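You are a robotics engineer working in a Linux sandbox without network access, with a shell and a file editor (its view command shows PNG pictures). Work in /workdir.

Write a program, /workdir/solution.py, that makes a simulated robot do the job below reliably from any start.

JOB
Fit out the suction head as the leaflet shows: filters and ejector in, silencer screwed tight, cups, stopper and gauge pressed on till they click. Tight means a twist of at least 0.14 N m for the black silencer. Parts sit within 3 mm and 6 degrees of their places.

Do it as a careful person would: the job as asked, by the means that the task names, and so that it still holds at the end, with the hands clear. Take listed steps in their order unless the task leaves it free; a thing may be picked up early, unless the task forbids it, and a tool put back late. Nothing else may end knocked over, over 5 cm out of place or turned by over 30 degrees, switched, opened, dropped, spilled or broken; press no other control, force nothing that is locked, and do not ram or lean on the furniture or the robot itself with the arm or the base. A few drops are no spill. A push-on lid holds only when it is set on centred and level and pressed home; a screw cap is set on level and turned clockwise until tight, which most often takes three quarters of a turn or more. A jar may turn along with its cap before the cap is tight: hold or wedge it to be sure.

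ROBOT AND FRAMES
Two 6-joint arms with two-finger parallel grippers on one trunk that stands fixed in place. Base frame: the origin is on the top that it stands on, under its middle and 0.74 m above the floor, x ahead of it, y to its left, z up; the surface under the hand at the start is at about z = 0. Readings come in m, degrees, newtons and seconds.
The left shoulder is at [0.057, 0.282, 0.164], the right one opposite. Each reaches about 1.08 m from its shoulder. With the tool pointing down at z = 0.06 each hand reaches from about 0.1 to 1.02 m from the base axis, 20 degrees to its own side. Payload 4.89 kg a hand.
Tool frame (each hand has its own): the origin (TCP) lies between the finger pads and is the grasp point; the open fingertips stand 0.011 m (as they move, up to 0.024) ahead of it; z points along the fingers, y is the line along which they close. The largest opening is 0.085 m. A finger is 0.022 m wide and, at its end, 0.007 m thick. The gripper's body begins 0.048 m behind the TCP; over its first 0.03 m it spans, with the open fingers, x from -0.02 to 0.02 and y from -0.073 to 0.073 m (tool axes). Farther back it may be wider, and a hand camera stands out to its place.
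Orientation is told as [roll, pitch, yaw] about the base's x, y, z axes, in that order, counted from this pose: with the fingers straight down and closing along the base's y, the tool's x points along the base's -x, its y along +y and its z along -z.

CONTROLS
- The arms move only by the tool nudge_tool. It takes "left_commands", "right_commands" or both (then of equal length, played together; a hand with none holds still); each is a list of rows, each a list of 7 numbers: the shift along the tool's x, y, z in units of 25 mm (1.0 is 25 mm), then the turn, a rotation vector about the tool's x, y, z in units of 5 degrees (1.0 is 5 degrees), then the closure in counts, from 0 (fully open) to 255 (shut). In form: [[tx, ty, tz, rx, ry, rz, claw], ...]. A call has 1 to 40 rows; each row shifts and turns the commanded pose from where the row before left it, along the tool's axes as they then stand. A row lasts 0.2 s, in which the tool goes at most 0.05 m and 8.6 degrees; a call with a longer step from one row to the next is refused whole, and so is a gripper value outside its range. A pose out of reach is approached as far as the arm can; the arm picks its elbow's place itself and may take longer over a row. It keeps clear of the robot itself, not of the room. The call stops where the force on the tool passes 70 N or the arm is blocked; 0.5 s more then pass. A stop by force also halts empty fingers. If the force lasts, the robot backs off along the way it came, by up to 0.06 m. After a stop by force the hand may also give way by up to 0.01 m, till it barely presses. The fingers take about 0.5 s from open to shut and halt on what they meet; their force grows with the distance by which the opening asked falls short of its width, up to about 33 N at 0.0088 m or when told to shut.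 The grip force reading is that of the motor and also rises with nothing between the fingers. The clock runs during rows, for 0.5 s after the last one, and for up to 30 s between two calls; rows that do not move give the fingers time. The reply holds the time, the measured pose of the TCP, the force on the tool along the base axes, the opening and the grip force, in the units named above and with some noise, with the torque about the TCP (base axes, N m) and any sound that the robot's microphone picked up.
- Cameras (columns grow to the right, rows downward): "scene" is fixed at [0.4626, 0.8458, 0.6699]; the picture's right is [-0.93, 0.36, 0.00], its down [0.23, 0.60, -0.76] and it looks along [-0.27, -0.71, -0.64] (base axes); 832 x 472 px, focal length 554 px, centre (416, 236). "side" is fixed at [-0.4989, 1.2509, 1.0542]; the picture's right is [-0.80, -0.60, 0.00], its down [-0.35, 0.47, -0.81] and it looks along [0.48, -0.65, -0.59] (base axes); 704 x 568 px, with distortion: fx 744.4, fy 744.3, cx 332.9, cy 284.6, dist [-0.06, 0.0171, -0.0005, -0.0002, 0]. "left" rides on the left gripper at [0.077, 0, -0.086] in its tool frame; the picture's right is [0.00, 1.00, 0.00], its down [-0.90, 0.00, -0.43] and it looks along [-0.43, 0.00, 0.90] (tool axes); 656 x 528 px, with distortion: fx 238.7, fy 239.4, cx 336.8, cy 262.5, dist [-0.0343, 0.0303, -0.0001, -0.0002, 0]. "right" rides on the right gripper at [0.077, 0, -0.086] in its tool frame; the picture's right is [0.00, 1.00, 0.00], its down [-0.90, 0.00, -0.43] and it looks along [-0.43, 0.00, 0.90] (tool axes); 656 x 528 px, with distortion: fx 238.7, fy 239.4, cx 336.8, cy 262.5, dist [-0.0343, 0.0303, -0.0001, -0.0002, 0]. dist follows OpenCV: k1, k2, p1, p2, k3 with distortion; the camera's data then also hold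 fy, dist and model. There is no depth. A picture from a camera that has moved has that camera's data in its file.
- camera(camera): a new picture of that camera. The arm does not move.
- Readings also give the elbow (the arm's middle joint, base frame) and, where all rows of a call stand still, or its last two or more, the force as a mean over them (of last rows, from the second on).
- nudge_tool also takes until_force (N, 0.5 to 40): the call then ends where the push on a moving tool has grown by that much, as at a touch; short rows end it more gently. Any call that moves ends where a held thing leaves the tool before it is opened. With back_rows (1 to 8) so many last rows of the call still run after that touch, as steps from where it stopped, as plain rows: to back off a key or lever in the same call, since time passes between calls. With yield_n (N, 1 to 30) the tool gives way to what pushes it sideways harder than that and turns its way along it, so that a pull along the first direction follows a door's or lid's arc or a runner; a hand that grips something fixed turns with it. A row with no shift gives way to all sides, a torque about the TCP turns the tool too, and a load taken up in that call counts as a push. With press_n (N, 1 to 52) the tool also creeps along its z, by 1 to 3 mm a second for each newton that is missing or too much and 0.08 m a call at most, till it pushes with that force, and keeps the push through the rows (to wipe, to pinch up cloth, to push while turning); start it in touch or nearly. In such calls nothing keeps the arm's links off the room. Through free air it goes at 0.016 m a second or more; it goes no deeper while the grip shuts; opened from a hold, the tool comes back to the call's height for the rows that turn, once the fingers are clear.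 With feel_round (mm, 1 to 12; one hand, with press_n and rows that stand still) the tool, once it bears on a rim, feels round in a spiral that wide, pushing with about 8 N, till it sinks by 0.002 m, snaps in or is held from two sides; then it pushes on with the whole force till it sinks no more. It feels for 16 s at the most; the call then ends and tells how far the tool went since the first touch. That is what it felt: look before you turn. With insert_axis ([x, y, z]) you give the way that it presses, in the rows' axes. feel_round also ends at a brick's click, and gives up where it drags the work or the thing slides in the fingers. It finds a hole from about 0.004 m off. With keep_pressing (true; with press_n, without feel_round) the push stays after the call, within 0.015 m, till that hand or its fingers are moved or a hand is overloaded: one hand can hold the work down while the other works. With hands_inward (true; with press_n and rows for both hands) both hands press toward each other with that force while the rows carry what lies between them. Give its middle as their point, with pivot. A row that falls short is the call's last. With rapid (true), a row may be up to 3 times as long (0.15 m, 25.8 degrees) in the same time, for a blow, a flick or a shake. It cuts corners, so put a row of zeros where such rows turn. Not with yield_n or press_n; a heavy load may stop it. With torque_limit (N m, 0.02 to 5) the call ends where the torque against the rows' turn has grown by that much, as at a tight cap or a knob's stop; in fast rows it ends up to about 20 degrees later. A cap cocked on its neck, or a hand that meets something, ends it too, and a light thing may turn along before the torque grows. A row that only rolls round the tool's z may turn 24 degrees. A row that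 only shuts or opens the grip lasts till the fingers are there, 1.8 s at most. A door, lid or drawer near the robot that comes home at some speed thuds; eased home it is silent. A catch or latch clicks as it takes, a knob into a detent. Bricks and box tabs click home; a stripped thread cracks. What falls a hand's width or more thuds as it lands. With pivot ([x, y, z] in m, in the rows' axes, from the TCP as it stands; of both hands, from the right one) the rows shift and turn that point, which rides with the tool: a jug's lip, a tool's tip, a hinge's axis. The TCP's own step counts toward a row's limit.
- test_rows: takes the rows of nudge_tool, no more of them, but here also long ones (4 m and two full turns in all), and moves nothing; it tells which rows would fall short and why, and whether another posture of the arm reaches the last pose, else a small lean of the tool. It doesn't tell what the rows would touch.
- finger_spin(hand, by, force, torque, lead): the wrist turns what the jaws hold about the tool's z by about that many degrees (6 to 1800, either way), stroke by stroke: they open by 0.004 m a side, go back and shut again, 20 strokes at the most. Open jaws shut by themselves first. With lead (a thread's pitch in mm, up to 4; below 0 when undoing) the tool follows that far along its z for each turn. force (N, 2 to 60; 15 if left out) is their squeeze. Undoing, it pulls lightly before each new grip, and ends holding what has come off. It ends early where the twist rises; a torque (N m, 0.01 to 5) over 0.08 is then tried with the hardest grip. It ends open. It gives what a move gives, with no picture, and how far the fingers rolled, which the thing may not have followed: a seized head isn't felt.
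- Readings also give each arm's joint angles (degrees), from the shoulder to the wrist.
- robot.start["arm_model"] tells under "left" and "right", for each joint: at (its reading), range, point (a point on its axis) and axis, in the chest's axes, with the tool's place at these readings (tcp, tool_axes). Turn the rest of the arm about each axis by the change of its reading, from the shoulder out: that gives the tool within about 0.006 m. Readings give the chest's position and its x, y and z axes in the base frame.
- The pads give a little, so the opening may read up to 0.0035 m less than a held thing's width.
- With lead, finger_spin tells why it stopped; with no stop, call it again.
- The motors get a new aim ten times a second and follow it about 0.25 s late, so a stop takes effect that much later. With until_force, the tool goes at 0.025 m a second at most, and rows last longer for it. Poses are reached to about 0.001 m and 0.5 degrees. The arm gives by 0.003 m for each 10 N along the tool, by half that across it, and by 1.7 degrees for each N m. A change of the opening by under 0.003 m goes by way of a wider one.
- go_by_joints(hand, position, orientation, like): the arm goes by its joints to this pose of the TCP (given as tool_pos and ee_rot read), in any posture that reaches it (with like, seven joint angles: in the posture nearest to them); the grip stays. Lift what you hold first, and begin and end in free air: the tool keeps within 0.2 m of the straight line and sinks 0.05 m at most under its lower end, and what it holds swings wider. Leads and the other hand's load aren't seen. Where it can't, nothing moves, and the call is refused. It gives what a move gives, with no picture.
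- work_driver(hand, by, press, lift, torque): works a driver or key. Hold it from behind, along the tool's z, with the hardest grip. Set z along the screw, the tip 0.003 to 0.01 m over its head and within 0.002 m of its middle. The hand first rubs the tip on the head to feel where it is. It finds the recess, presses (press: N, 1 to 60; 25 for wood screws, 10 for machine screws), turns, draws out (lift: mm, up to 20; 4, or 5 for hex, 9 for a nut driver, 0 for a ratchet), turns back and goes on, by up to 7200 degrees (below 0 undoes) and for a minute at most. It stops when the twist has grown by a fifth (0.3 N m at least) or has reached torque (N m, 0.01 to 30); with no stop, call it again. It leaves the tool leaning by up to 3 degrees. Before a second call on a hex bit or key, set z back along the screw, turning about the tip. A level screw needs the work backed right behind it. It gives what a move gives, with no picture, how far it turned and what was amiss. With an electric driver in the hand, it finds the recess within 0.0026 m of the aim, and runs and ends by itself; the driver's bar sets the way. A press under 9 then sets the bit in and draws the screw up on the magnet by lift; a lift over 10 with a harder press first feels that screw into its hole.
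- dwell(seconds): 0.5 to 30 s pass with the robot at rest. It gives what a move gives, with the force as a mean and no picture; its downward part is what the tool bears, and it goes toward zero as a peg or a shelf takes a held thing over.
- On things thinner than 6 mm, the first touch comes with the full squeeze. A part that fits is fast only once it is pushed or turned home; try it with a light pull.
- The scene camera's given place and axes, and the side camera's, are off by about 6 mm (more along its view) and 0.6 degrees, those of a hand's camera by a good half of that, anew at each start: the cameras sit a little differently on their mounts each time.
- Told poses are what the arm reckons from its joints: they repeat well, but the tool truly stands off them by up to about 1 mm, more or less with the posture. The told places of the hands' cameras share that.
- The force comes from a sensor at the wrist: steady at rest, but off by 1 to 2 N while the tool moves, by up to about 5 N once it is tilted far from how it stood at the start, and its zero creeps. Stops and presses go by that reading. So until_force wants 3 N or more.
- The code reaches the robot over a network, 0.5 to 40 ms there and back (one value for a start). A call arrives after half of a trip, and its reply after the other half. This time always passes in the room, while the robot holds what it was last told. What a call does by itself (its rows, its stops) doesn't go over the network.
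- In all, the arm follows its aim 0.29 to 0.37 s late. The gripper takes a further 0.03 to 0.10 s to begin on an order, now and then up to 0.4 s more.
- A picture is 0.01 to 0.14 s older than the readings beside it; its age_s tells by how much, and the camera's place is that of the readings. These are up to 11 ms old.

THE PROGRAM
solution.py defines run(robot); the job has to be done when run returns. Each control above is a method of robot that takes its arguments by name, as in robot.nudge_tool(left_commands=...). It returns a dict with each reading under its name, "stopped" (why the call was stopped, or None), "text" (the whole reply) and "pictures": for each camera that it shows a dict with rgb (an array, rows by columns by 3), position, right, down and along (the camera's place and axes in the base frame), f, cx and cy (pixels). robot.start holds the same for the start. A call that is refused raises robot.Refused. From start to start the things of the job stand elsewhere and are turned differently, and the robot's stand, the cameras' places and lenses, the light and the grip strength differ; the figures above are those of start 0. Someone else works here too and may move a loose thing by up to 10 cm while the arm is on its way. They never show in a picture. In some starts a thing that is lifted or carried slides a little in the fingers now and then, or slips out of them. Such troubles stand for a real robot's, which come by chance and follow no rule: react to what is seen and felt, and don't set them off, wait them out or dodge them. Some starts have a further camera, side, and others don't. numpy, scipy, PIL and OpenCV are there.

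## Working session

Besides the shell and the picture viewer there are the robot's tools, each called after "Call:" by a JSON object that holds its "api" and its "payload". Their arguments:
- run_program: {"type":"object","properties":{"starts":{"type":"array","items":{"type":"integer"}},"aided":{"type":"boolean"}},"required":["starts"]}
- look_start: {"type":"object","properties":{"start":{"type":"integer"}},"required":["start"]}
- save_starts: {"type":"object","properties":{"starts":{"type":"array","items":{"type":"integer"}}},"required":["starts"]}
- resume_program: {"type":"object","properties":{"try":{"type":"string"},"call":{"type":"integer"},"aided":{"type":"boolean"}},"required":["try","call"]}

Start 0 reads:
t: 0.0
left_tool_pos: [0.5764, 0.2735, 0.2947]
left_ee_rot: [0.0, 0.0, 0.0]
left_wrist_force: [0.0, 0.0, 0.0]
left_torque: [0.0, 0.0, 0.0]
left_finger_gap: 0.0853
left_grip_force: 0.0
left_joint angles: [1.3, 4.2, 0.0, 93.3, 97.5, 90.0, 1.3]
left_elbow: [0.091, 0.412, 0.588]
right_tool_pos: [0.5758, -0.193, 0.3577]
right_ee_rot: [0.0, 0.0, 0.0]
right_wrist_force: [0.0, 0.0, 0.0]
right_torque: [0.0, 0.0, 0.0]
right_finger_gap: 0.0853
right_grip_force: 0.0
right_joint angles: [10.0, 7.5, 0.0, 80.4, 87.9, 90.0, 10.1]
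right_elbow: [0.1141, -0.403, 0.585]
chest position: [0.0002, -0.0, 0.1638]
chest axes: [[1.0, -0.0004, 0.0], [0.0004, 1.0, 0.0], [0.0, 0.0, 1.0]]
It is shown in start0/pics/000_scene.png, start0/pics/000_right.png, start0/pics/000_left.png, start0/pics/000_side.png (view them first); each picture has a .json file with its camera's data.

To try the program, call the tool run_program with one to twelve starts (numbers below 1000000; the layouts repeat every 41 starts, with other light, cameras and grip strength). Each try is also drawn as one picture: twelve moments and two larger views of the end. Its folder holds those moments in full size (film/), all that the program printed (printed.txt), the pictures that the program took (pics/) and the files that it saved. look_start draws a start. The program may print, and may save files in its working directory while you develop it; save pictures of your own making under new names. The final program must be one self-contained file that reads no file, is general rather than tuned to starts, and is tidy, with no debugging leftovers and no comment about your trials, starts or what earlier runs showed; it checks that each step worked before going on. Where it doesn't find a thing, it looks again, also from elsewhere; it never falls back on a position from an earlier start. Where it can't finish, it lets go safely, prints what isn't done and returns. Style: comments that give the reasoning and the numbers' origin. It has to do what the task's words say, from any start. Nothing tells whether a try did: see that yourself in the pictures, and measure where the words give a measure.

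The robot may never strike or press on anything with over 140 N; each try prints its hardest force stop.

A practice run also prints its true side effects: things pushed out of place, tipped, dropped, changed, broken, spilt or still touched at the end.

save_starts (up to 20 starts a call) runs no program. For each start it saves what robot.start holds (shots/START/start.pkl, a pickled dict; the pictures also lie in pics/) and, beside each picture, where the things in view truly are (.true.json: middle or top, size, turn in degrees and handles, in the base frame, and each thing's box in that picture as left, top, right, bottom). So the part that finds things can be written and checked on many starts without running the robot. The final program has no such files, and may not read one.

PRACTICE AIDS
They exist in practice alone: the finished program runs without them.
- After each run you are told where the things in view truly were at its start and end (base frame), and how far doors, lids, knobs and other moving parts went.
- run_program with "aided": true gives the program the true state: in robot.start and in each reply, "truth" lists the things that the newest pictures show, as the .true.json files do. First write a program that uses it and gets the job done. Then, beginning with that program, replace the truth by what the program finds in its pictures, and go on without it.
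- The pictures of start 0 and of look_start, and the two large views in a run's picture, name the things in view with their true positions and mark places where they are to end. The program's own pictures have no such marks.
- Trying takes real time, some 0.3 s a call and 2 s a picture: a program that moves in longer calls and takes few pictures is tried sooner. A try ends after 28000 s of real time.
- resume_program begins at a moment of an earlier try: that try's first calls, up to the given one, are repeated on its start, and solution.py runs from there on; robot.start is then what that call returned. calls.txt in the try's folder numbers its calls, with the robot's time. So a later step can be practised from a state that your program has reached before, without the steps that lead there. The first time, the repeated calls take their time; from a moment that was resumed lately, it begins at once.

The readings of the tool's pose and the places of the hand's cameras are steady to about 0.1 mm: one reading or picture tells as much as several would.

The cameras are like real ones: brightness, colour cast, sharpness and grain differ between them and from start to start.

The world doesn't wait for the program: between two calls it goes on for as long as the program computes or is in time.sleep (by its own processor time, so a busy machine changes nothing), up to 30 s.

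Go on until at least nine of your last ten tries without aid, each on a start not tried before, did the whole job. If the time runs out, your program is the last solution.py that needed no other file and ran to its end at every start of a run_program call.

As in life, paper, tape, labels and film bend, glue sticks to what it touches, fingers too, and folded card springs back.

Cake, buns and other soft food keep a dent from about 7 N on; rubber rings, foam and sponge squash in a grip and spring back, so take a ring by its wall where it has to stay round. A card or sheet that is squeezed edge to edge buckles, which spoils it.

```bash
cd /workdir; ls -laR . | head -50; cat start0/pics/*.json; nproc; free -g; python3 -V; pip list 2>/dev/null
```

```text
.:
total 16
drwxr-xr-x  4 agent agent 4096 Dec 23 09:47 .
drwxr-xr-x 22 root  root  4096 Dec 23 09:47 ..
drwxr-xr-x  2 agent agent 4096 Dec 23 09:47 pics
drwxr-xr-x  3 agent agent 4096 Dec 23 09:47 start0

./pics:
total 8
drwxr-xr-x 2 agent agent 4096 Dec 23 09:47 .
drwxr-xr-x 4 agent agent 4096 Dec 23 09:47 ..

./start0:
total 12
drwxr-xr-x 3 agent agent 4096 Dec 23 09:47 .
drwxr-xr-x 4 agent agent 4096 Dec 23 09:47 ..
drwxr-xr-x 2 agent agent 4096 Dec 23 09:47 pics

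./start0/pics:
total 1928
drwxr-xr-x 2 agent agent   4096 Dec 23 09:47 .
drwxr-xr-x 3 agent agent   4096 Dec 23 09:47 ..
-rw-r--r-- 1 agent agent    270 Jan  1  1970 000_left.json
-rw-r--r-- 1 agent agent 504877 Jan  1  1970 000_left.png
-rw-r--r-- 1 agent agent    276 Jan  1  1970 000_right.json
-rw-r--r-- 1 agent agent 439883 Jan  1  1970 000_right.png
-rw-r--r-- 1 agent agent    198 Jan  1  1970 000_scene.json
-rw-r--r-- 1 agent agent 534991 Jan  1  1970 000_scene.png
-rw-r--r-- 1 agent agent    277 Jan  1  1970 000_side.json
-rw-r--r-- 1 agent agent 462156 Jan  1  1970 000_side.png
{"position": [0.4999, 0.2733, 0.3808], "right": [0.0, 1.0, 0.0004], "down": [0.903, -0.0002, 0.4297], "along": [0.4297, 0.0003, -0.903], "f": 238.7, "cx": 336.8, "cy": 262.5, "fy": 239.4, "dist": [-0.0343, 0.0303, -0.0001, -0.0002, 0], "model": "radial", "age_s": 0.103}{"position": [0.4989, -0.1938, 0.4438], "right": [0.0003, 1.0, 0.0006], "down": [0.9027, -0.0006, 0.4304], "along": [0.4304, 0.0004, -0.9027], "f": 238.7, "cx": 336.8, "cy": 262.5, "fy": 239.4, "dist": [-0.0343, 0.0303, -0.0001, -0.0002, 0], "model": "radial", "age_s": 0.108}{"position": [0.4626, 0.8458, 0.6699], "right": [-0.9339, 0.3574, 0.0], "down": [0.2304, 0.6021, -0.7644], "along": [-0.2732, -0.7139, -0.6447], "f": 553.8, "cx": 416.0, "cy": 236.0, "age_s": 0.107}{"position": [-0.4989, 1.2509, 1.0542], "right": [-0.8023, -0.5969, 0.0], "down": [-0.3507, 0.4714, -0.8092], "along": [0.483, -0.6492, -0.5876], "f": 744.4, "cx": 332.9, "cy": 284.6, "fy": 744.3, "dist": [-0.06, 0.0171, -0.0005, -0.0002, 0], "model": "radial", "age_s": 0.096}2
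               total        used        free      shared  buff/cache   available
Mem:               3           0           3           0           0           3
Swap:              0           0           0
Python 3.13.15
```

View /workdir/start0/pics/000_scene.png

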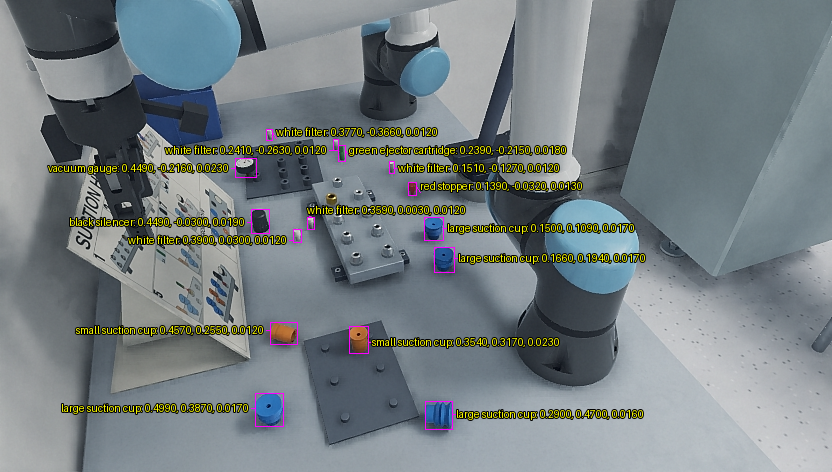

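View /workdir/start0/pics/000_right.png

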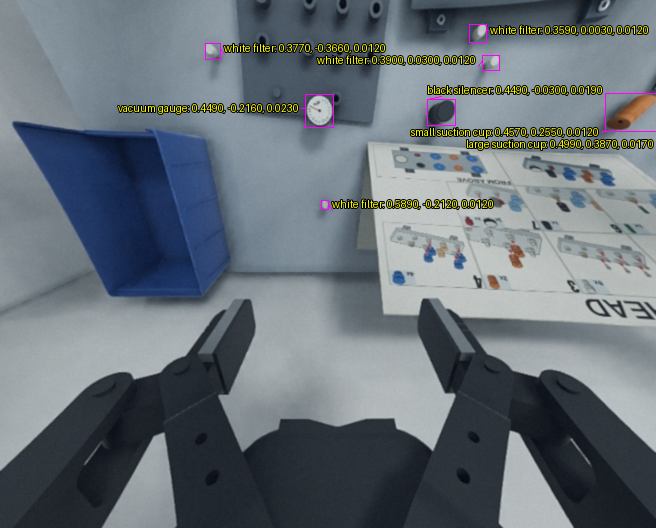

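View /workdir/start0/pics/000_left.png

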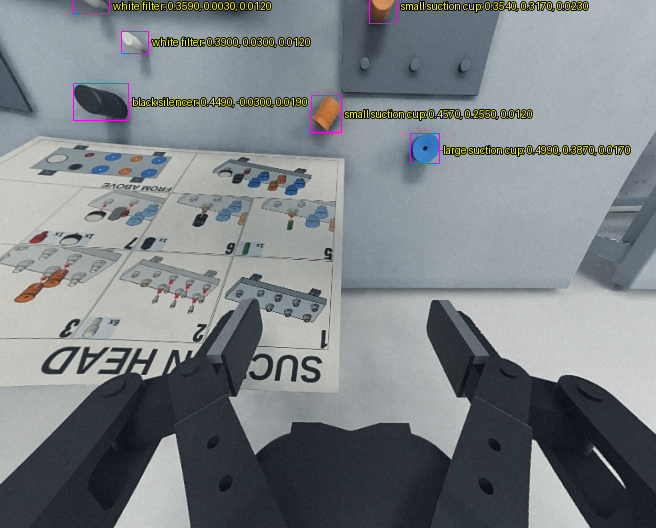

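View /workdir/start0/pics/000_side.png

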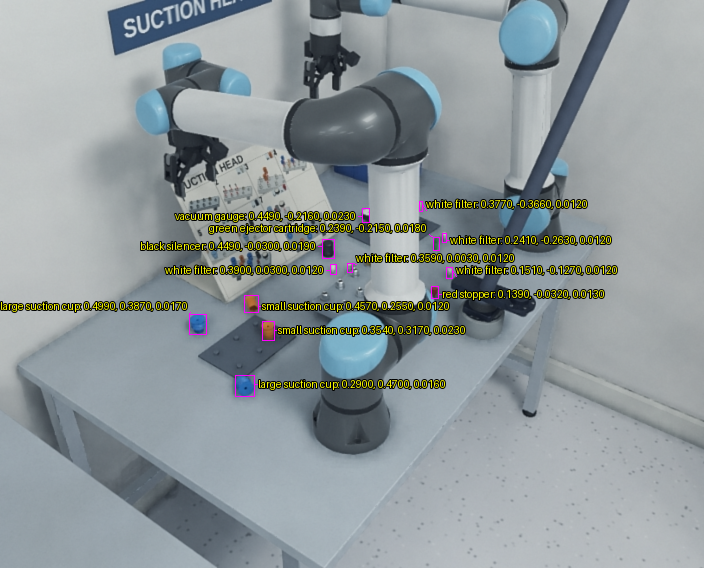

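Call:
{"api": "save_starts", "payload": {"starts": [0,1,2,3,4,5,6,7,8,9,10,11,12,13,14,15,16,17,18,19]}}

```text
shots/0: start.pkl, pics/000_scene.true.json, pics/000_right.true.json, pics/000_left.true.json, pics/000_side.true.json
shots/1: start.pkl, pics/000_scene.true.json, pics/000_right.true.json, pics/000_left.true.json, pics/000_side.true.json
shots/2: start.pkl, pics/000_scene.true.json, pics/000_right.true.json, pics/000_left.true.json, pics/000_side.true.json
shots/3: start.pkl, pics/000_scene.true.json, pics/000_right.true.json, pics/000_left.true.json, pics/000_side.true.json
shots/4: start.pkl, pics/000_scene.true.json, pics/000_right.true.json, pics/000_left.true.json, pics/000_side.true.json
shots/5: start.pkl, pics/000_scene.true.json, pics/000_right.true.json, pics/000_left.true.json, pics/000_side.true.json
shots/6: start.pkl, pics/000_scene.true.json, pics/000_right.true.json, pics/000_left.true.json, pics/000_side.true.json
shots/7: start.pkl, pics/000_scene.true.json, pics/000_right.true.json, pics/000_left.true.json, pics/000_side.true.json
shots/8: start.pkl, pics/000_scene.true.json, pics/000_right.true.json, pics/000_left.true.json, pics/000_side.true.json
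shots/9: start.pkl, pics/000_scene.true.json, pics/000_right.true.json, pics/000_left.true.json, pics/000_side.true.json
shots/10: start.pkl, pics/000_scene.true.json, pics/000_right.true.json, pics/000_left.true.json, pics/000_side.true.json
shots/11: start.pkl, pics/000_scene.true.json, pics/000_right.true.json, pics/000_left.true.json, pics/000_side.true.json
shots/12: start.pkl, pics/000_scene.true.json, pics/000_right.true.json, pics/000_left.true.json, pics/000_side.true.json
shots/13: start.pkl, pics/000_scene.true.json, pics/000_right.true.json, pics/000_left.true.json, pics/000_side.true.json
shots/14: start.pkl, pics/000_scene.true.json, pics/000_right.true.json, pics/000_left.true.json, pics/000_side.true.json
shots/15: start.pkl, pics/000_scene.true.json, pics/000_right.true.json, pics/000_left.true.json, pics/000_side.true.json
shots/16: start.pkl, pics/000_scene.true.json, pics/000_right.true.json, pics/000_left.true.json, pics/000_side.true.json
shots/17: start.pkl, pics/000_scene.true.json, pics/000_right.true.json, pics/000_left.true.json, pics/000_side.true.json
shots/18: start.pkl, pics/000_scene.true.json, pics/000_right.true.json, pics/000_left.true.json, pics/000_side.true.json
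shots/19: start.pkl, pics/000_scene.true.json, pics/000_right.true.json, pics/000_left.true.json, pics/000_side.true.json
```

```bash
cd /workdir; python3 -c "
import numpy, scipy, PIL, cv2; print(numpy.__version__, scipy.__version__, PIL.__version__, cv2.__version__)
import pkgutil; print(sorted(m.name for m in pkgutil.iter_modules() if 'site-packages' in str(m.module_finder)))"; which gcc g++ cc; df -h /workdir /tmp
```

```text
2.3.5 1.16.1 12.3.0 4.12.0
['OpenGL', 'PIL', 'absl', 'etils', 'fsspec', 'glfw', 'importlib_resources', 'mujoco', 'numpy', 'scipy', 'typing_extensions', 'zipp']
Filesystem      Size  Used Avail Use% Mounted on
/dev/vda        252G  1.5G   80G   2% /
/dev/vda        252G  1.5G   80G   2% /which: no gcc in (/usr/local/sbin:/usr/local/bin:/usr/sbin:/usr/bin:/sbin:/bin)
which: no g++ in (/usr/local/sbin:/usr/local/bin:/usr/sbin:/usr/bin:/sbin:/bin)
which: no cc in (/usr/local/sbin:/usr/local/bin:/usr/sbin:/usr/bin:/sbin:/bin)
```

Call:
{"api": "save_starts", "payload": {"starts": [20,21,22,23,24,25,26,27,28,29,30]}}

```text
shots/20: start.pkl, pics/000_scene.true.json, pics/000_right.true.json, pics/000_left.true.json, pics/000_side.true.json
shots/21: start.pkl, pics/000_scene.true.json, pics/000_right.true.json, pics/000_left.true.json, pics/000_side.true.json
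shots/22: start.pkl, pics/000_scene.true.json, pics/000_right.true.json, pics/000_left.true.json, pics/000_side.true.json
shots/23: start.pkl, pics/000_scene.true.json, pics/000_right.true.json, pics/000_left.true.json, pics/000_side.true.json
shots/24: start.pkl, pics/000_scene.true.json, pics/000_right.true.json, pics/000_left.true.json, pics/000_side.true.json
shots/25: start.pkl, pics/000_scene.true.json, pics/000_right.true.json, pics/000_left.true.json, pics/000_side.true.json
shots/26: start.pkl, pics/000_scene.true.json, pics/000_right.true.json, pics/000_left.true.json, pics/000_side.true.json
shots/27: start.pkl, pics/000_scene.true.json, pics/000_right.true.json, pics/000_left.true.json, pics/000_side.true.json
shots/28: start.pkl, pics/000_scene.true.json, pics/000_right.true.json, pics/000_left.true.json, pics/000_side.true.json
shots/29: start.pkl, pics/000_scene.true.json, pics/000_right.true.json, pics/000_left.true.json, pics/000_side.true.json
shots/30: start.pkl, pics/000_scene.true.json, pics/000_right.true.json, pics/000_left.true.json, pics/000_side.true.json
```

```bash
cd /workdir; ls shots/0 shots/0/pics; cat shots/0/pics/000_scene.true.json; python3 -c "
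import pickle
d=pickle.load(open('shots/0/start.pkl','rb'))
for k,v in d.items():
    if k=='pictures':
        for c,p in v.items(): print(c,{kk:(vv if kk!='rgb' else vv.shape) for kk,vv in p.items()})
    else: print(k,':',v)
"
```

```text
shots/0:
pics
start.pkl

shots/0/pics:
000_left.json
000_left.png
000_left.true.json
000_right.json
000_right.png
000_right.true.json
000_scene.json
000_scene.png
000_scene.true.json
000_side.json
000_side.png
000_side.true.json
{"time_s": 0.0, "things": [{"name": "white filter", "centre": [0.377, -0.366, 0.012], "size": [0.012, 0.012, 0.024], "yaw": 44.0, "tilt": 0, "foot_top_z": [0.0, 0.025], "box": [266, 129, 272, 140]}, {"name": "white filter", "centre": [0.241, -0.263, 0.012], "size": [0.012, 0.012, 0.024], "yaw": 6.0, "tilt": 0, "foot_top_z": [0.0, 0.025], "box": [333, 139, 338, 150]}, {"name": "white filter", "centre": [0.589, -0.212, 0.012], "size": [0.012, 0.012, 0.024], "yaw": 54.0, "tilt": 0, "foot_top_z": [0.0, 0.025]}, {"name": "white filter", "centre": [0.359, 0.003, 0.012], "size": [0.012, 0.012, 0.024], "yaw": -89.0, "tilt": 0, "foot_top_z": [0.0, 0.025], "box": [307, 217, 314, 229]}, {"name": "white filter", "centre": [0.39, 0.03, 0.012], "size": [0.012, 0.012, 0.024], "yaw": -41.0, "tilt": 0, "foot_top_z": [0.0, 0.025], "box": [293, 229, 301, 242]}, {"name": "white filter", "centre": [0.151, -0.127, 0.012], "size": [0.012, 0.012, 0.024], "yaw": 39.0, "tilt": 0, "foot_top_z": [0.0, 0.025], "box": [389, 161, 394, 173]}, {"name": "green ejector cartridge", "centre": [0.239, -0.215, 0.018], "size": [0.011, 0.011, 0.036], "yaw": 24.0, "tilt": 0, "foot_top_z": [0.0, 0.036], "box": [338, 145, 345, 161]}, {"name": "large suction cup", "centre": [0.15, 0.109, 0.017], "size": [0.035, 0.035, 0.033], "yaw": -3.0, "tilt": 0, "foot_top_z":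 [0.0, 0.033], "box": [424, 217, 443, 240]}, {"name": "small suction cup", "centre": [0.354, 0.317, 0.023], "size": [0.027, 0.027, 0.033], "yaw": 43.0, "tilt": 0, "foot_top_z": [0.006, 0.039], "box": [349, 326, 368, 353]}, {"name": "large suction cup", "centre": [0.29, 0.47, 0.016], "size": [0.035, 0.035, 0.033], "yaw": 61.0, "tilt": 85, "foot_top_z": [-0.003, 0.035], "box": [425, 401, 452, 429]}, {"name": "large suction cup", "centre": [0.166, 0.194, 0.017], "size": [0.035, 0.035, 0.033], "yaw": -17.0, "tilt": 0, "foot_top_z": [0.0, 0.033], "box": [434, 247, 454, 272]}, {"name": "small suction cup", "centre": [0.457, 0.255, 0.012], "size": [0.027, 0.027, 0.033], "yaw": -124.0, "tilt": 86, "foot_top_z": [-0.008, 0.032], "box": [270, 322, 297, 344]}, {"name": "large suction cup", "centre": [0.499, 0.387, 0.017], "size": [0.035, 0.035, 0.033], "yaw": -168.0, "tilt": 0, "foot_top_z": [0.0, 0.033], "box": [255, 393, 283, 426]}, {"name": "black silencer", "centre": [0.449, -0.03, 0.019], "size": [0.029, 0.029, 0.038], "yaw": 85.0, "tilt": 0, "foot_top_z": [0.0, 0.038], "box": [251, 209, 269, 233]}, {"name": "red stopper", "centre": [0.139, -0.032, 0.013], "size": [0.016, 0.016, 0.026], "yaw": 143.0, "tilt": 0, "foot_top_z": [0.0, 0.026], "box": [408, 182, 416, 195]}, {"name": "vacuum gauge", "centre": [0.449, -0.216, 0.023], "size": [0.04, 0.04, 0.033], "yaw": -67.0, "tilt": 0, "foot_top_z": [0.006, 0.039], "box": [235, 158, 256, 177]}]}stopped : None
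text : t: 0.0
left_tool_pos: [0.5764, 0.2735, 0.2947]
left_ee_rot: [0.0, 0.0, 0.0]
left_wrist_force: [0.0, 0.0, 0.0]
left_torque: [0.0, 0.0, 0.0]
left_finger_gap: 0.0853
left_grip_force: 0.0
left_joint angles: [1.3, 4.2, 0.0, 93.3, 97.5, 90.0, 1.3]
left_elbow: [0.091, 0.412, 0.588]
right_tool_pos: [0.5758, -0.193, 0.3577]
right_ee_rot: [0.0, 0.0, 0.0]
right_wrist_force: [0.0, 0.0, 0.0]
right_torque: [0.0, 0.0, 0.0]
right_finger_gap: 0.0853
right_grip_force: 0.0
right_joint angles: [10.0, 7.5, 0.0, 80.4, 87.9, 90.0, 10.1]
right_elbow: [0.1141, -0.403, 0.585]
chest position: [0.0002, -0.0, 0.1638]
chest axes: [[1.0, -0.0004, 0.0], [0.0004, 1.0, 0.0], [0.0, 0.0, 1.0]]
t : 0.0
left_tool_pos : [0.5764, 0.2735, 0.2947]
left_ee_rot : [0.0, 0.0, 0.0]
left_wrist_force : [0.0, 0.0, 0.0]
left_torque : [0.0, 0.0, 0.0]
left_finger_gap : 0.0853
left_grip_force : 0.0
left_joint angles : [1.3, 4.2, 0.0, 93.3, 97.5, 90.0, 1.3]
left_elbow : [0.091, 0.412, 0.588]
right_tool_pos : [0.5758, -0.193, 0.3577]
right_ee_rot : [0.0, 0.0, 0.0]
right_wrist_force : [0.0, 0.0, 0.0]
right_torque : [0.0, 0.0, 0.0]
right_finger_gap : 0.0853
right_grip_force : 0.0
right_joint angles : [10.0, 7.5, 0.0, 80.4, 87.9, 90.0, 10.1]
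right_elbow : [0.1141, -0.403, 0.585]
chest position : [0.0002, -0.0, 0.1638]
chest axes : [[1.0, -0.0004, 0.0], [0.0004, 1.0, 0.0], [0.0, 0.0, 1.0]]
scene {'position': array([0.4626, 0.8458, 0.6699]), 'right': array([-0.9339,  0.3574,  0.    ]), 'down': array([ 0.2304,  0.6021, -0.7644]), 'along': array([-0.2732, -0.7139, -0.6447]), 'f': 553.8, 'cx': 416.0, 'cy': 236.0, 'age_s': 0.107, 'rgb': (472, 832, 3)}
right {'position': array([ 0.4989, -0.1938,  0.4438]), 'right': array([3.e-04, 1.e+00, 6.e-04]), 'down': array([ 9.027e-01, -6.000e-04,  4.304e-01]), 'along': array([ 4.304e-01,  4.000e-04, -9.027e-01]), 'f': 238.7, 'cx': 336.8, 'cy': 262.5, 'fy': 239.4, 'dist': array([-0.0343,  0.0303, -0.0001, -0.0002,  0.    ]), 'model': 'radial', 'age_s': 0.108, 'rgb': (528, 656, 3)}
left {'position': array([0.4999, 0.2733, 0.3808]), 'right': array([0.e+00, 1.e+00, 4.e-04]), 'down': array([ 9.030e-01, -2.000e-04,  4.297e-01]), 'along': array([ 4.297e-01,  3.000e-04, -9.030e-01]), 'f': 238.7, 'cx': 336.8, 'cy': 262.5, 'fy': 239.4, 'dist': array([-0.0343,  0.0303, -0.0001, -0.0002,  0.    ]), 'model': 'radial', 'age_s': 0.103, 'rgb': (528, 656, 3)}
side {'position': array([-0.4989,  1.2509,  1.0542]), 'right': array([-0.8023, -0.5969,  0.    ]), 'down': array([-0.3507,  0.4714, -0.8092]), 'along': array([ 0.483 , -0.6492, -0.5876]), 'f': 744.4, 'cx': 332.9, 'cy': 284.6, 'fy': 744.3, 'dist': array([-0.06  ,  0.0171, -0.0005, -0.0002,  0.    ]), 'model': 'radial', 'age_s': 0.096, 'rgb': (568, 704, 3)}
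arm_model : {'left': {'at': [1.34, 4.21, 0.0, 93.29, 97.46, 89.98, 1.34], 'range': [[-170.0, 170.0], [-95.0, 112.0], [0.0, 0.0], [2.0, 164.0], [-66.0, 273.0], [-170.0, 170.0], [-175.0, 175.0]], 'point': [[0.06, 0.42, 0.0], [0.0568, 0.282, 0.0], [0.0568, 0.282, 0.0], [0.091, 0.4123, 0.4239], [0.4795, 0.4032, 0.3727], [0.4766, 0.2762, 0.3727], [0.5765, 0.2738, 0.2727]], 'axis': [[0.0, 0.0, -1.0], [0.0234, 0.9997, 0.0], [0.0, 0.0, 0.0], [0.0234, 0.9997, 0.0], [-0.0234, -0.9997, 0.0], [0.9997, -0.0234, -0.0006], [0.0006, 0.0004, 1.0]], 'slides': [False, False, False, False, False, False, False], 'tcp': [0.5764, 0.2738, 0.1306], 'tool_axes': [[-1.0, 0.0, 0.0006], [0.0, 1.0, -0.0004], [-0.0006, -0.0004, -1.0]]}, 'right': {'at': [10.03, 7.54, 0.0, 80.36, 87.89, 89.99, 10.05], 'range': [[-170.0, 170.0], [-95.0, 112.0], [0.0, 0.0], [2.0, 164.0], [-66.0, 273.0], [-170.0, 170.0], [-175.0, 175.0]], 'point': [[0.06, -0.42, 0.0], [0.036, -0.2841, 0.0], [0.036, -0.2841, 0.0], [0.1137, -0.4034, 0.4214], [0.4995, -0.3352, 0.4357], [0.4773, -0.2101, 0.4357], [0.5758, -0.1927, 0.3357]], 'axis': [[0.0, 0.0, 1.0], [-0.1742, 0.9847, 0.0], [0.0, 0.0, 0.0], [-0.1742, 0.9847, 0.0], [0.1742, -0.9847, 0.0], [-0.9847, -0.1742, 0.0002], [-0.0003, 0.0001, -1.0]], 'slides': [False, False, False, False, False, False, False], 'tcp': [0.5757, -0.1927, 0.1936], 'tool_axes': [[-1.0, 0.0004, 0.0003], [0.0004, 1.0, 0.0001], [-0.0003, 0.0001, -1.0]]}}
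```

```bash
cd /workdir; mkdir -p dev; cat > dev/list.py <<'E'
import json,glob,sys,pickle
for s in range(31):
    th={}
    for f in sorted(glob.glob(f'shots/{s}/pics/*.true.json')):
        for t in json.load(open(f))['things']:
            th[(t['name'],tuple(t['centre']))]=t
    d=pickle.load(open(f'shots/{s}/start.pkl','rb'))
    print(s,len(th),list(d['pictures']),d['left_tool_pos'],d['right_tool_pos'],d['chest position'],d['chest axes'][0], d['arm_model']['left']['point'][0],d['arm_model']['right']['point'][0],[ (p['rgb'].shape[:2],p['f']) for p in d['pictures'].values()])
    if len(sys.argv)>1:
      print('   '+'; '.join(f"{t['name'].split()[0]} {t['centre'][0]:.2f},{t['centre'][1]:.2f},{t['centre'][2]*1000:.0f}"+(f" T{t['tilt']}" if t['tilt'] else '') for t in sorted(th.values(),key=lambda t:t['name'])))
E
python3 dev/list.py 1
```

```text
0 16 ['scene', 'right', 'left', 'side'] [0.5764, 0.2735, 0.2947] [0.5758, -0.193, 0.3577] [0.0002, -0.0, 0.1638] [1.0, -0.0004, 0.0] [0.06, 0.42, 0.0] [0.06, -0.42, 0.0] [((472, 832), 553.8), ((528, 656), 238.7), ((528, 656), 238.7), ((568, 704), 744.4)]
   black 0.45,-0.03,19; green 0.24,-0.21,18; large 0.15,0.11,17; large 0.29,0.47,16 T85; large 0.17,0.19,17; large 0.50,0.39,17; red 0.14,-0.03,13; small 0.35,0.32,23; small 0.46,0.26,12 T86; vacuum 0.45,-0.22,23; white 0.38,-0.37,12; white 0.24,-0.26,12; white 0.59,-0.21,12; white 0.36,0.00,12; white 0.39,0.03,12; white 0.15,-0.13,12
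1 16 ['scene', 'right', 'left', 'side'] [0.5836, 0.2436, 0.2965] [0.5616, -0.3298, 0.3291] [-0.0, -0.0, 0.164] [1.0, -0.0004, 0.0] [0.06, 0.42, 0.0] [0.06, -0.42, 0.0] [((472, 832), 600.1), ((528, 656), 238.7), ((528, 656), 238.7), ((568, 704), 744.4)]
   black 0.40,-0.08,19; green 0.47,-0.27,18; large 0.42,0.49,17; large 0.22,0.43,17; large 0.39,0.09,17; large 0.48,0.37,17; red 0.46,-0.14,13; small 0.23,0.30,17; small 0.27,0.23,12 T86; vacuum 0.23,-0.40,17; white 0.43,-0.41,12; white 0.48,-0.36,12; white 0.48,-0.19,12; white 0.46,0.13,12; white 0.46,-0.02,12; white 0.60,-0.21,12
2 16 ['scene', 'right', 'left', 'side'] [0.56, 0.0344, 0.3519] [0.5082, -0.3814, 0.3288] [0.0, 0.0002, 0.1641] [1.0, -0.0004, 0.0] [0.06, 0.42, 0.0] [0.06, -0.42, 0.0] [((472, 832), 598.1), ((528, 656), 238.7), ((528, 656), 238.7), ((568, 704), 638.7)]
   black 0.21,-0.34,19; green 0.20,-0.22,18; large 0.41,-0.02,17; large 0.52,0.32,17; large 0.13,0.31,17; large 0.52,0.13,17; red 0.28,-0.46,13; small 0.18,0.26,17; small 0.52,0.24,17; vacuum 0.55,-0.40,17; white 0.38,-0.48,12; white 0.43,-0.10,12; white 0.46,-0.18,12; white 0.46,-0.14,12; white 0.46,-0.40,12; white 0.22,-0.29,12
3 16 ['scene', 'right', 'left', 'side'] [0.6396, 0.1005, 0.2832] [0.5903, -0.465, 0.274] [-0.0002, -0.0001, 0.1638] [1.0, 0.0, 0.0] [0.06, 0.42, 0.0] [0.06, -0.42, 0.0] [((472, 832), 648.4), ((528, 656), 238.7), ((528, 656), 238.7), ((568, 704), 744.4)]
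   black 0.43,0.04,19; green 0.46,-0.18,5 T90; large 0.57,0.25,17; large 0.17,0.10,17; large 0.22,0.17,17; large 0.33,0.16,17; red 0.30,-0.42,13; small 0.49,0.32,17; small 0.21,0.35,17; vacuum 0.39,-0.11,17; white 0.22,-0.13,12; white 0.11,-0.05,12; white 0.48,-0.29,12; white 0.14,-0.30,12; white 0.44,-0.43,12; white 0.35,-0.03,12
4 16 ['scene', 'right', 'left', 'side'] [0.4805, 0.3713, 0.3527] [0.5577, -0.0559, 0.3138] [-0.0001, 0.0001, 0.1641] [1.0, -0.0004, 0.0] [0.06, 0.42, 0.0] [0.06, -0.42, 0.0] [((472, 832), 547.1), ((528, 656), 238.7), ((528, 656), 238.7), ((568, 704), 524.5)]
   black 0.36,-0.27,25; green 0.35,-0.10,24; large 0.13,0.17,17; large 0.26,0.38,23; large 0.39,0.13,17; large 0.37,0.42,16 T85; red 0.37,-0.05,13; small 0.17,0.37,17; small 0.40,0.25,17; vacuum 0.22,-0.36,17; white 0.40,0.08,12; white 0.38,-0.34,12; white 0.28,-0.11,18; white 0.18,-0.07,12; white 0.33,-0.20,18; white 0.21,-0.11,6 T90
5 16 ['scene', 'right', 'left', 'side'] [0.5552, 0.081, 0.3588] [0.6138, -0.4209, 0.3067] [0.0001, -0.0001, 0.1641] [1.0, 0.0, 0.0] [0.06, 0.42, 0.0] [0.06, -0.42, 0.0] [((472, 832), 567.6), ((528, 656), 238.7), ((528, 656), 238.7), ((568, 704), 516.3)]
   black 0.49,-0.25,19; green 0.14,-0.12,18; large 0.53,0.36,17; large 0.19,0.09,17; large 0.17,0.27,17; large 0.40,0.42,23; red 0.30,-0.27,19; small 0.39,0.16,17; small 0.39,0.09,17; vacuum 0.21,-0.31,17; white 0.26,-0.42,12; white 0.58,-0.31,12; white 0.19,-0.17,12; white 0.42,-0.23,18; white 0.39,0.02,12; white 0.33,-0.16,18
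6 16 ['scene', 'right', 'left', 'side'] [0.5049, 0.5483, 0.2689] [0.3884, 0.0104, 0.3402] [-0.0, 0.0002, 0.164] [1.0, -0.0004, 0.0] [0.06, 0.42, 0.0] [0.06, -0.42, 0.0] [((472, 832), 627.5), ((528, 656), 238.7), ((528, 656), 238.7), ((568, 704), 499.7)]
   black 0.26,-0.34,19; green 0.06,-0.14,18; large 0.33,0.14,17; large 0.14,0.30,17; large 0.28,0.09,17; large 0.35,0.24,17; red 0.33,0.10,13; small 0.18,0.56,17; small 0.39,0.40,17; vacuum 0.36,-0.03,17; white 0.06,-0.08,12; white 0.27,0.15,12; white 0.37,-0.33,12; white 0.38,0.14,12; white 0.23,-0.28,18; white 0.25,-0.04,12
7 16 ['scene', 'right', 'left', 'side'] [0.5353, 0.1685, 0.3573] [0.6594, -0.3917, 0.2646] [0.0001, -0.0001, 0.164] [1.0, -0.0004, 0.0] [0.06, 0.42, 0.0] [0.06, -0.42, 0.0] [((472, 832), 509.2), ((528, 656), 238.7), ((528, 656), 238.7), ((568, 704), 744.4)]
   black 0.22,-0.33,25; green 0.40,-0.19,18; large 0.17,0.16,17; large 0.23,0.21,17; large 0.21,0.30,17; large 0.31,0.37,17; red 0.31,-0.44,13; small 0.47,0.33,17; small 0.43,0.06,17; vacuum 0.52,-0.35,17; white 0.37,-0.10,12; white 0.42,-0.43,12; white 0.41,-0.32,12; white 0.38,-0.04,12; white 0.25,-0.46,6 T90; white 0.22,-0.27,18
8 16 ['scene', 'right', 'left', 'side'] [0.5163, 0.3031, 0.3038] [0.5505, -0.108, 0.2711] [0.0002, 0.0001, 0.164] [1.0, -0.0004, 0.0] [0.06, 0.42, 0.0] [0.06, -0.42, 0.0] [((472, 832), 574.3), ((528, 656), 238.7), ((528, 656), 238.7), ((568, 704), 699.8)]
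   black 0.12,-0.12,19; green 0.16,-0.27,18; large 0.21,0.48,17; large 0.42,0.24,17; large 0.39,0.17,17; large 0.52,0.43,17; red 0.41,-0.29,13; small 0.46,0.30,17; small 0.40,0.36,23; vacuum 0.46,-0.12,17; white 0.45,0.01,12; white 0.52,-0.12,12; white 0.38,0.08,12; white 0.38,0.01,12; white 0.09,0.01,12; white 0.34,-0.30,12
9 16 ['scene', 'right', 'left', 'side'] [0.4658, 0.0923, 0.3557] [0.4749, -0.3849, 0.3008] [-0.0001, 0.0001, 0.164] [1.0, -0.0004, 0.0] [0.06, 0.42, 0.0] [0.06, -0.42, 0.0] [((472, 832), 617.5), ((528, 656), 238.7), ((528, 656), 238.7), ((568, 704), 645.2)]
   black 0.22,-0.27,14 T90; green 0.09,-0.21,18; large 0.17,0.20,17; large 0.45,0.31,16 T85; large 0.34,0.14,17; large 0.42,0.06,17; red 0.43,-0.00,13; small 0.31,0.19,12 T86; small 0.18,0.27,17; vacuum 0.35,-0.43,17; white 0.41,-0.36,18; white 0.18,-0.31,12; white 0.23,-0.43,12; white 0.31,-0.03,12; white 0.34,0.03,12; white 0.40,-0.17,18
10 16 ['scene', 'right', 'left', 'side'] [0.5519, 0.1003, 0.3144] [0.5534, -0.4833, 0.2731] [-0.0, -0.0001, 0.164] [1.0, 0.0, 0.0] [0.06, 0.42, 0.0] [0.06, -0.42, 0.0] [((472, 832), 505.2), ((528, 656), 238.7), ((528, 656), 238.7), ((568, 704), 697.6)]
   black 0.30,-0.48,19; green 0.48,-0.33,18; large 0.19,0.27,17; large 0.37,0.06,17; large 0.11,0.09,17; large 0.43,0.32,17; red 0.11,-0.01,13; small 0.47,0.24,17; small 0.20,0.15,17; vacuum 0.36,-0.13,17; white 0.07,-0.20,12; white 0.18,-0.40,12; white 0.43,-0.30,12; white 0.15,-0.26,12; white 0.30,-0.09,12; white 0.46,-0.41,12
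11 16 ['scene', 'right', 'left', 'side'] [0.6043, 0.0452, 0.2594] [0.5497, -0.4842, 0.2919] [-0.0002, 0.0002, 0.1639] [1.0, 0.0, 0.0] [0.06, 0.42, 0.0] [0.06, -0.42, 0.0] [((472, 832), 648.4), ((528, 656), 238.7), ((528, 656), 238.7), ((568, 704), 650.8)]
   black 0.57,-0.24,19; green 0.18,-0.36,18; large 0.10,0.10,17; large 0.32,0.26,23; large 0.22,0.01,17 T1; large 0.39,0.07,17; red 0.47,-0.07,13; small 0.43,0.13,17; small 0.47,0.25,17; vacuum 0.41,-0.16,17; white 0.22,-0.36,12; white 0.35,-0.01,12; white 0.38,-0.17,6 T80; white 0.28,-0.25,18; white 0.41,-0.03,12; white 0.47,0.01,12
12 16 ['scene', 'right', 'left', 'side'] [0.5222, 0.3659, 0.2976] [0.5509, -0.1043, 0.3389] [-0.0001, 0.0001, 0.164] [1.0, 0.0, 0.0] [0.06, 0.42, 0.0] [0.06, -0.42, 0.0] [((472, 832), 624.7), ((528, 656), 238.7), ((528, 656), 238.7), ((568, 704), 744.4)]
   black 0.49,-0.22,19; green 0.42,0.08,18; large 0.45,0.01,17; large 0.18,0.30,17; large 0.47,0.43,17; large 0.25,0.29,17; red 0.42,-0.39,13; small 0.36,0.49,17; small 0.46,0.18,17; vacuum 0.28,-0.11,13 T47; white 0.24,-0.34,12; white 0.36,0.01,12; white 0.36,-0.28,18; white 0.40,-0.00,12; white 0.21,-0.30,12; white 0.38,0.06,12
13 16 ['scene', 'right', 'left', 'side'] [0.5902, 0.5392, 0.2811] [0.4744, -0.0224, 0.2879] [-0.0, 0.0001, 0.1642] [1.0, -0.0004, 0.0] [0.06, 0.42, 0.0] [0.06, -0.42, 0.0] [((472, 832), 607.1), ((528, 656), 238.7), ((528, 656), 238.7), ((568, 704), 643.3)]
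   black 0.48,-0.08,19; green 0.46,0.15,18; large 0.42,0.33,17; large 0.27,0.58,17; large 0.35,0.62,17; large 0.36,0.16,17; red 0.43,0.03,13; small 0.25,0.37,23; small 0.51,0.53,17; vacuum 0.16,-0.17,17; white 0.31,-0.00,12; white 0.15,-0.06,12; white 0.17,-0.31,12; white 0.40,-0.11,18; white 0.39,0.20,12; white 0.45,0.08,12
14 16 ['scene', 'right', 'left', 'side'] [0.559, 0.5597, 0.3586] [0.4744, -0.0208, 0.3537] [0.0001, -0.0, 0.1639] [1.0, -0.0004, 0.0] [0.06, 0.42, 0.0] [0.06, -0.42, 0.0] [((472, 832), 640.6), ((528, 656), 238.7), ((528, 656), 238.7), ((568, 704), 617.6)]
   black 0.41,0.04,19; green 0.42,-0.20,5 T90; large 0.16,0.53,17; large 0.31,0.41,23; large 0.46,0.47,17; large 0.42,0.26,17; red 0.42,-0.32,13; small 0.22,0.44,17; small 0.35,0.30,17; vacuum 0.36,0.16,17; white 0.56,0.01,12; white 0.36,-0.06,18; white 0.44,0.10,12; white 0.28,0.00,12; white 0.34,0.10,12; white 0.47,0.20,12
15 16 ['scene', 'right', 'left', 'side'] [0.5271, 0.3021, 0.3546] [0.5208, -0.2088, 0.3318] [0.0, 0.0001, 0.164] [1.0, -0.0004, 0.0] [0.06, 0.42, 0.0] [0.06, -0.42, 0.0] [((472, 832), 554.5), ((528, 656), 238.7), ((528, 656), 238.7), ((568, 704), 553.4)]
   black 0.42,-0.02,22 T14; green 0.37,-0.33,18; large 0.48,0.43,17; large 0.26,0.31,17; large 0.32,0.57,17; large 0.37,0.20,17; red 0.48,-0.15,13; small 0.42,0.30,17; small 0.43,0.04,17; vacuum 0.18,-0.03,17; white 0.21,0.04,12 T20; white 0.10,-0.21,12; white 0.47,-0.20,12; white 0.52,-0.26,12; white 0.36,-0.03,9 T105; white 0.42,-0.15,18
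16 16 ['scene', 'right', 'left', 'side'] [0.5479, 0.1223, 0.3354] [0.576, -0.4094, 0.315] [0.0002, 0.0, 0.1641] [1.0, 0.0, 0.0] [0.06, 0.42, 0.0] [0.06, -0.42, 0.0] [((472, 832), 571.3), ((528, 656), 238.7), ((528, 656), 238.7), ((568, 704), 619.7)]
   black 0.34,-0.49,19; green 0.39,-0.33,24; large 0.40,0.07,16 T85; large 0.51,0.22,17; large 0.41,0.29,16 T85; large 0.38,0.35,17; red 0.38,-0.12,13; small 0.40,0.41,17; small 0.26,0.33,17; vacuum 0.38,-0.39,23; white 0.54,-0.32,12; white 0.42,-0.14,12; white 0.15,-0.29,12; white 0.38,0.02,12; white 0.42,-0.04,12; white 0.35,-0.04,12
17 16 ['scene', 'right', 'left', 'side'] [0.4753, 0.0117, 0.2652] [0.3586, -0.4784, 0.3615] [-0.0001, 0.0, 0.1639] [1.0, 0.0, 0.0] [0.06, 0.42, 0.0] [0.06, -0.42, 0.0] [((472, 832), 597.8), ((528, 656), 238.7), ((528, 656), 238.7), ((568, 704), 744.4)]
   black 0.21,-0.41,19; green 0.21,-0.24,18; large 0.41,0.10,16 T85; large 0.35,-0.03,17; large 0.24,0.28,17; large 0.45,0.05,17; red 0.38,-0.32,19 T180; small 0.39,0.05,17; small 0.38,-0.19,17; vacuum 0.37,-0.28,24 T12; white 0.15,-0.11,12; white 0.39,-0.10,12; white 0.43,-0.20,12; white 0.18,-0.31,12; white 0.44,-0.36,18; white 0.42,-0.14,12
18 16 ['scene', 'right', 'left', 'side'] [0.5547, 0.0832, 0.3256] [0.5156, -0.4405, 0.3406] [-0.0001, 0.0001, 0.1641] [1.0, 0.0, 0.0] [0.06, 0.42, 0.0] [0.06, -0.42, 0.0] [((472, 832), 528.2), ((528, 656), 238.7), ((528, 656), 238.7), ((568, 704), 744.4)]
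   black 0.45,-0.27,22 T14; green 0.39,-0.45,18; large 0.35,0.06,17; large 0.43,0.07,17; large 0.45,-0.01,17; large 0.35,-0.04,17; red 0.24,-0.33,13; small 0.23,0.39,17; small 0.42,-0.07,17; vacuum 0.37,-0.16,17; white 0.46,-0.20,12; white 0.23,0.03,12; white 0.49,-0.27,12; white 0.26,-0.15,12; white 0.14,-0.24,12; white 0.32,-0.26,18
19 16 ['scene', 'right', 'left', 'side'] [0.4901, 0.4746, 0.282] [0.4738, 0.0288, 0.2966] [0.0001, 0.0002, 0.1639] [1.0, -0.0004, 0.0] [0.06, 0.42, 0.0] [0.06, -0.42, 0.0] [((472, 832), 648.4), ((528, 656), 238.7), ((528, 656), 238.7), ((568, 704), 607.9)]
   black 0.33,-0.32,25; green 0.45,0.06,18; large 0.56,0.35,17; large 0.20,0.43,17; large 0.44,0.15,17; large 0.48,0.49,17; red 0.45,-0.25,19; small 0.40,0.29,23; small 0.36,0.11,17; vacuum 0.30,-0.25,23; white 0.33,-0.06,12; white 0.23,-0.13,12; white 0.42,0.08,12; white 0.38,0.21,12; white 0.47,0.02,12; white 0.48,-0.03,12
20 16 ['scene', 'right', 'left', 'side'] [0.6161, -0.0152, 0.2726] [0.4836, -0.6454, 0.3326] [-0.0001, -0.0001, 0.164] [1.0, -0.0004, 0.0] [0.06, 0.42, 0.0] [0.06, -0.42, 0.0] [((472, 832), 469.7), ((528, 656), 238.7), ((528, 656), 238.7), ((568, 704), 511.4)]
   black 0.48,-0.36,19; green 0.54,-0.42,18; large 0.55,0.12,17; large 0.14,0.13,17; large 0.47,-0.03,17; large 0.30,0.01,17; red 0.40,-0.61,13; small 0.15,0.01,17; small 0.14,0.07,17; vacuum 0.40,-0.19,17; white 0.24,-0.33,12; white 0.43,-0.11,12; white 0.30,-0.31,12; white 0.42,-0.24,12; white 0.16,-0.49,12; white 0.21,-0.43,12
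21 16 ['scene', 'right', 'left', 'side'] [0.5983, 0.2691, 0.2796] [0.5292, -0.2722, 0.3488] [-0.0, 0.0, 0.164] [1.0, -0.0004, 0.0] [0.06, 0.42, 0.0] [0.06, -0.42, 0.0] [((472, 832), 540.3), ((528, 656), 238.7), ((528, 656), 238.7), ((568, 704), 744.4)]
   black 0.21,-0.27,19; green 0.11,-0.07,18; large 0.46,0.33,17; large 0.47,0.25,17; large 0.31,0.51,17; large 0.45,0.15,17; red 0.21,-0.20,13; small 0.16,0.21,17; small 0.31,0.27,23; vacuum 0.44,0.07,17; white 0.47,-0.12,12; white 0.39,0.03,12; white 0.43,-0.08,12; white 0.29,-0.29,18; white 0.48,-0.16,12; white 0.15,-0.11,12
22 16 ['scene', 'right', 'left', 'side'] [0.5521, 0.0988, 0.2778] [0.4552, -0.3281, 0.3526] [-0.0, 0.0001, 0.1639] [1.0, 0.0, 0.0] [0.06, 0.42, 0.0] [0.06, -0.42, 0.0] [((472, 832), 543.8), ((528, 656), 238.7), ((528, 656), 238.7), ((568, 704), 669.8)]
   black 0.39,-0.47,19; green 0.41,-0.37,24; large 0.37,-0.05,17; large 0.15,0.10,17; large 0.26,0.15,17; large 0.16,0.32,17; red 0.25,-0.36,13; small 0.39,0.16,23; small 0.50,0.24,17; vacuum 0.37,-0.22,23; white 0.42,-0.02,12; white 0.24,-0.23,12; white 0.38,-0.31,18; white 0.44,-0.21,18; white 0.46,-0.11,12; white 0.27,-0.45,12
23 16 ['scene', 'right', 'left', 'side'] [0.6385, 0.4667, 0.2622] [0.5417, -0.1429, 0.2926] [0.0002, 0.0, 0.164] [1.0, -0.0004, 0.0] [0.06, 0.42, 0.0] [0.06, -0.42, 0.0] [((472, 832), 566.5), ((528, 656), 238.7), ((528, 656), 238.7), ((568, 704), 744.4)]
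   black 0.51,-0.25,19; green 0.35,-0.23,24; large 0.14,0.28,17; large 0.29,0.60,17; large 0.42,0.21,17; large 0.19,0.36,17; red 0.29,-0.32,13; small 0.40,0.26,17; small 0.48,0.51,17; vacuum 0.10,-0.22,17; white 0.41,0.00,12; white 0.34,-0.15,18; white 0.34,0.01,12; white 0.54,-0.15,12; white 0.37,0.21,12; white 0.17,-0.10,12
24 16 ['scene', 'right', 'left', 'side'] [0.537, 0.1646, 0.2624] [0.5473, -0.3084, 0.3078] [0.0, -0.0002, 0.1639] [1.0, 0.0, 0.0] [0.06, 0.42, 0.0] [0.06, -0.42, 0.0] [((472, 832), 544.2), ((528, 656), 238.7), ((528, 656), 238.7), ((568, 704), 532.1)]
   black 0.34,-0.45,19; green 0.41,-0.26,18; large 0.17,0.14,17 T1; large 0.21,0.43,17; large 0.11,0.21,17; large 0.36,0.27,23; red 0.38,-0.11,13; small 0.41,0.36,17; small 0.39,0.05,17; vacuum 0.17,-0.14,17; white 0.09,-0.29,12; white 0.25,-0.39,18; white 0.08,-0.26,12; white 0.44,-0.23,12; white 0.36,-0.03,12; white 0.48,-0.20,12
25 16 ['scene', 'right', 'left', 'side'] [0.5379, 0.3486, 0.272] [0.5546, -0.0849, 0.3465] [0.0, -0.0001, 0.164] [1.0, -0.0004, 0.0] [0.06, 0.42, 0.0] [0.06, -0.42, 0.0] [((472, 832), 601.9), ((528, 656), 238.7), ((528, 656), 238.7), ((568, 704), 666.4)]
   black 0.14,-0.26,19; green 0.25,-0.00,18; large 0.46,0.09,17; large 0.46,0.29,17; large 0.18,0.50,17; large 0.37,0.19,17; red 0.54,-0.10,13; small 0.39,0.55,17; small 0.17,0.31,17; vacuum 0.55,-0.17,17; white 0.49,0.19,12; white 0.22,-0.14,12; white 0.47,0.02,12; white 0.35,0.10,12; white 0.42,0.15,12; white 0.29,-0.15,18
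26 16 ['scene', 'right', 'left', 'side'] [0.5881, 0.1592, 0.2838] [0.6069, -0.3162, 0.2728] [-0.0001, -0.0001, 0.1639] [1.0, -0.0004, 0.0] [0.06, 0.42, 0.0] [0.06, -0.42, 0.0] [((472, 832), 620.9), ((528, 656), 238.7), ((528, 656), 238.7), ((568, 704), 744.4)]
   black 0.17,-0.36,19; green 0.39,-0.15,18; large 0.33,0.06,17; large 0.13,0.03,17; large 0.18,-0.07,17; large 0.48,0.21,17; red 0.24,-0.42,13; small 0.40,0.14,23; small 0.45,0.07,17; vacuum 0.41,-0.03,17; white 0.35,-0.05,12; white 0.21,-0.32,12; white 0.39,-0.10,12; white 0.39,-0.29,18; white 0.41,-0.21,12; white 0.53,-0.41,12
27 16 ['scene', 'right', 'left', 'side'] [0.4748, 0.0097, 0.2623] [0.6097, -0.4819, 0.3161] [-0.0001, -0.0001, 0.1642] [1.0, 0.0, 0.0] [0.06, 0.42, 0.0] [0.06, -0.42, 0.0] [((472, 832), 648.4), ((528, 656), 238.7), ((528, 656), 238.7), ((568, 704), 709.7)]
   black 0.52,-0.35,19; green 0.40,-0.49,18; large 0.42,0.06,17; large 0.18,0.17,17; large 0.42,0.36,17; large 0.43,-0.02,17; red 0.42,-0.16,13; small 0.20,0.32,17; small 0.18,0.24,17; suction 0.57,-0.03,133; vacuum 0.13,-0.19,17; white 0.35,-0.13,12; white 0.56,-0.28,12; white 0.41,-0.09,12; white 0.34,-0.41,18; white 0.12,-0.12,12
28 16 ['scene', 'right', 'left', 'side'] [0.5607, 0.0163, 0.353] [0.5266, -0.4062, 0.358] [-0.0, 0.0002, 0.164] [1.0, 0.0, 0.0] [0.06, 0.42, 0.0] [0.06, -0.42, 0.0] [((472, 832), 593.1), ((528, 656), 238.7), ((528, 656), 238.7), ((568, 704), 744.4)]
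   black 0.37,0.05,19; green 0.30,-0.32,24; large 0.19,0.10,17; large 0.44,0.08,17; large 0.23,0.22,17; large 0.38,0.47,17; red 0.12,-0.05,13; small 0.45,0.30,17; small 0.42,0.15,17; vacuum 0.22,-0.30,23; white 0.26,-0.37,18; white 0.34,-0.23,18; white 0.34,-0.10,12; white 0.44,-0.37,12; white 0.44,-0.08,12; white 0.45,-0.32,12
29 16 ['scene', 'right', 'left', 'side'] [0.5443, 0.1357, 0.3597] [0.589, -0.3483, 0.2884] [-0.0, 0.0, 0.164] [1.0, -0.0004, 0.0] [0.06, 0.42, 0.0] [0.06, -0.42, 0.0] [((472, 832), 546.3), ((528, 656), 238.7), ((528, 656), 238.7), ((568, 704), 675.5)]
   black 0.26,-0.14,22 T15; green 0.42,-0.36,5 T90; large 0.45,-0.01,17; large 0.39,0.31,23; large 0.19,0.46,17; large 0.31,0.41,17; red 0.38,-0.02,13; small 0.22,0.32,17; small 0.32,0.27,23; vacuum 0.57,-0.25,17; white 0.23,-0.37,12; white 0.37,0.10,12; white 0.34,0.00,12; white 0.44,-0.07,12; white 0.39,0.07,12; white 0.30,-0.34,18
30 16 ['scene', 'right', 'left', 'side'] [0.5466, 0.1275, 0.3367] [0.5998, -0.4634, 0.3412] [-0.0002, -0.0, 0.1639] [1.0, 0.0, 0.0] [0.06, 0.42, 0.0] [0.06, -0.42, 0.0] [((472, 832), 580.3), ((528, 656), 238.7), ((528, 656), 238.7), ((568, 704), 744.4)]
   black 0.47,-0.25,19; green 0.51,-0.30,18; large 0.33,0.42,17; large 0.45,0.31,17; large 0.45,0.20,17; large 0.45,0.10,17; red 0.42,-0.51,13; small 0.29,0.35,17; small 0.21,0.12,17; vacuum 0.42,-0.08,17; white 0.20,-0.26,12; white 0.31,-0.20,12; white 0.39,-0.29,18; white 0.31,-0.27,18; white 0.38,-0.14,12; white 0.42,0.02,12
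```

```bash
cd /workdir; cat > dev/mont.py <<'E'
import sys,cv2,numpy as np
out=sys.argv[1]; cols=int(sys.argv[2]); sc=float(sys.argv[3])
ims=[cv2.imread(f) for f in sys.argv[4:]]
ims=[cv2.resize(i,None,fx=sc,fy=sc,interpolation=cv2.INTER_AREA if sc<1 else cv2.INTER_CUBIC) for i in ims]
H=max(i.shape[0] for i in ims);W=max(i.shape[1] for i in ims)
rows=(len(ims)+cols-1)//cols
M=np.zeros((rows*H,cols*W,3),np.uint8)
for k,i in enumerate(ims):
    M[k//cols*H:k//cols*H+i.shape[0],k%cols*W:k%cols*W+i.shape[1]]=i
    cv2.putText(M,'/'.join(sys.argv[4+k].split('/')[-3:]),(k%cols*W+3,k//cols*H+12),0,0.4,(0,255,255),1)
cv2.imwrite(out,M)
E
python3 dev/mont.py /tmp/m.png 2 1 shots/{1,2,3,4,5,6}/pics/000_scene.png
```

```text
(no output)
```

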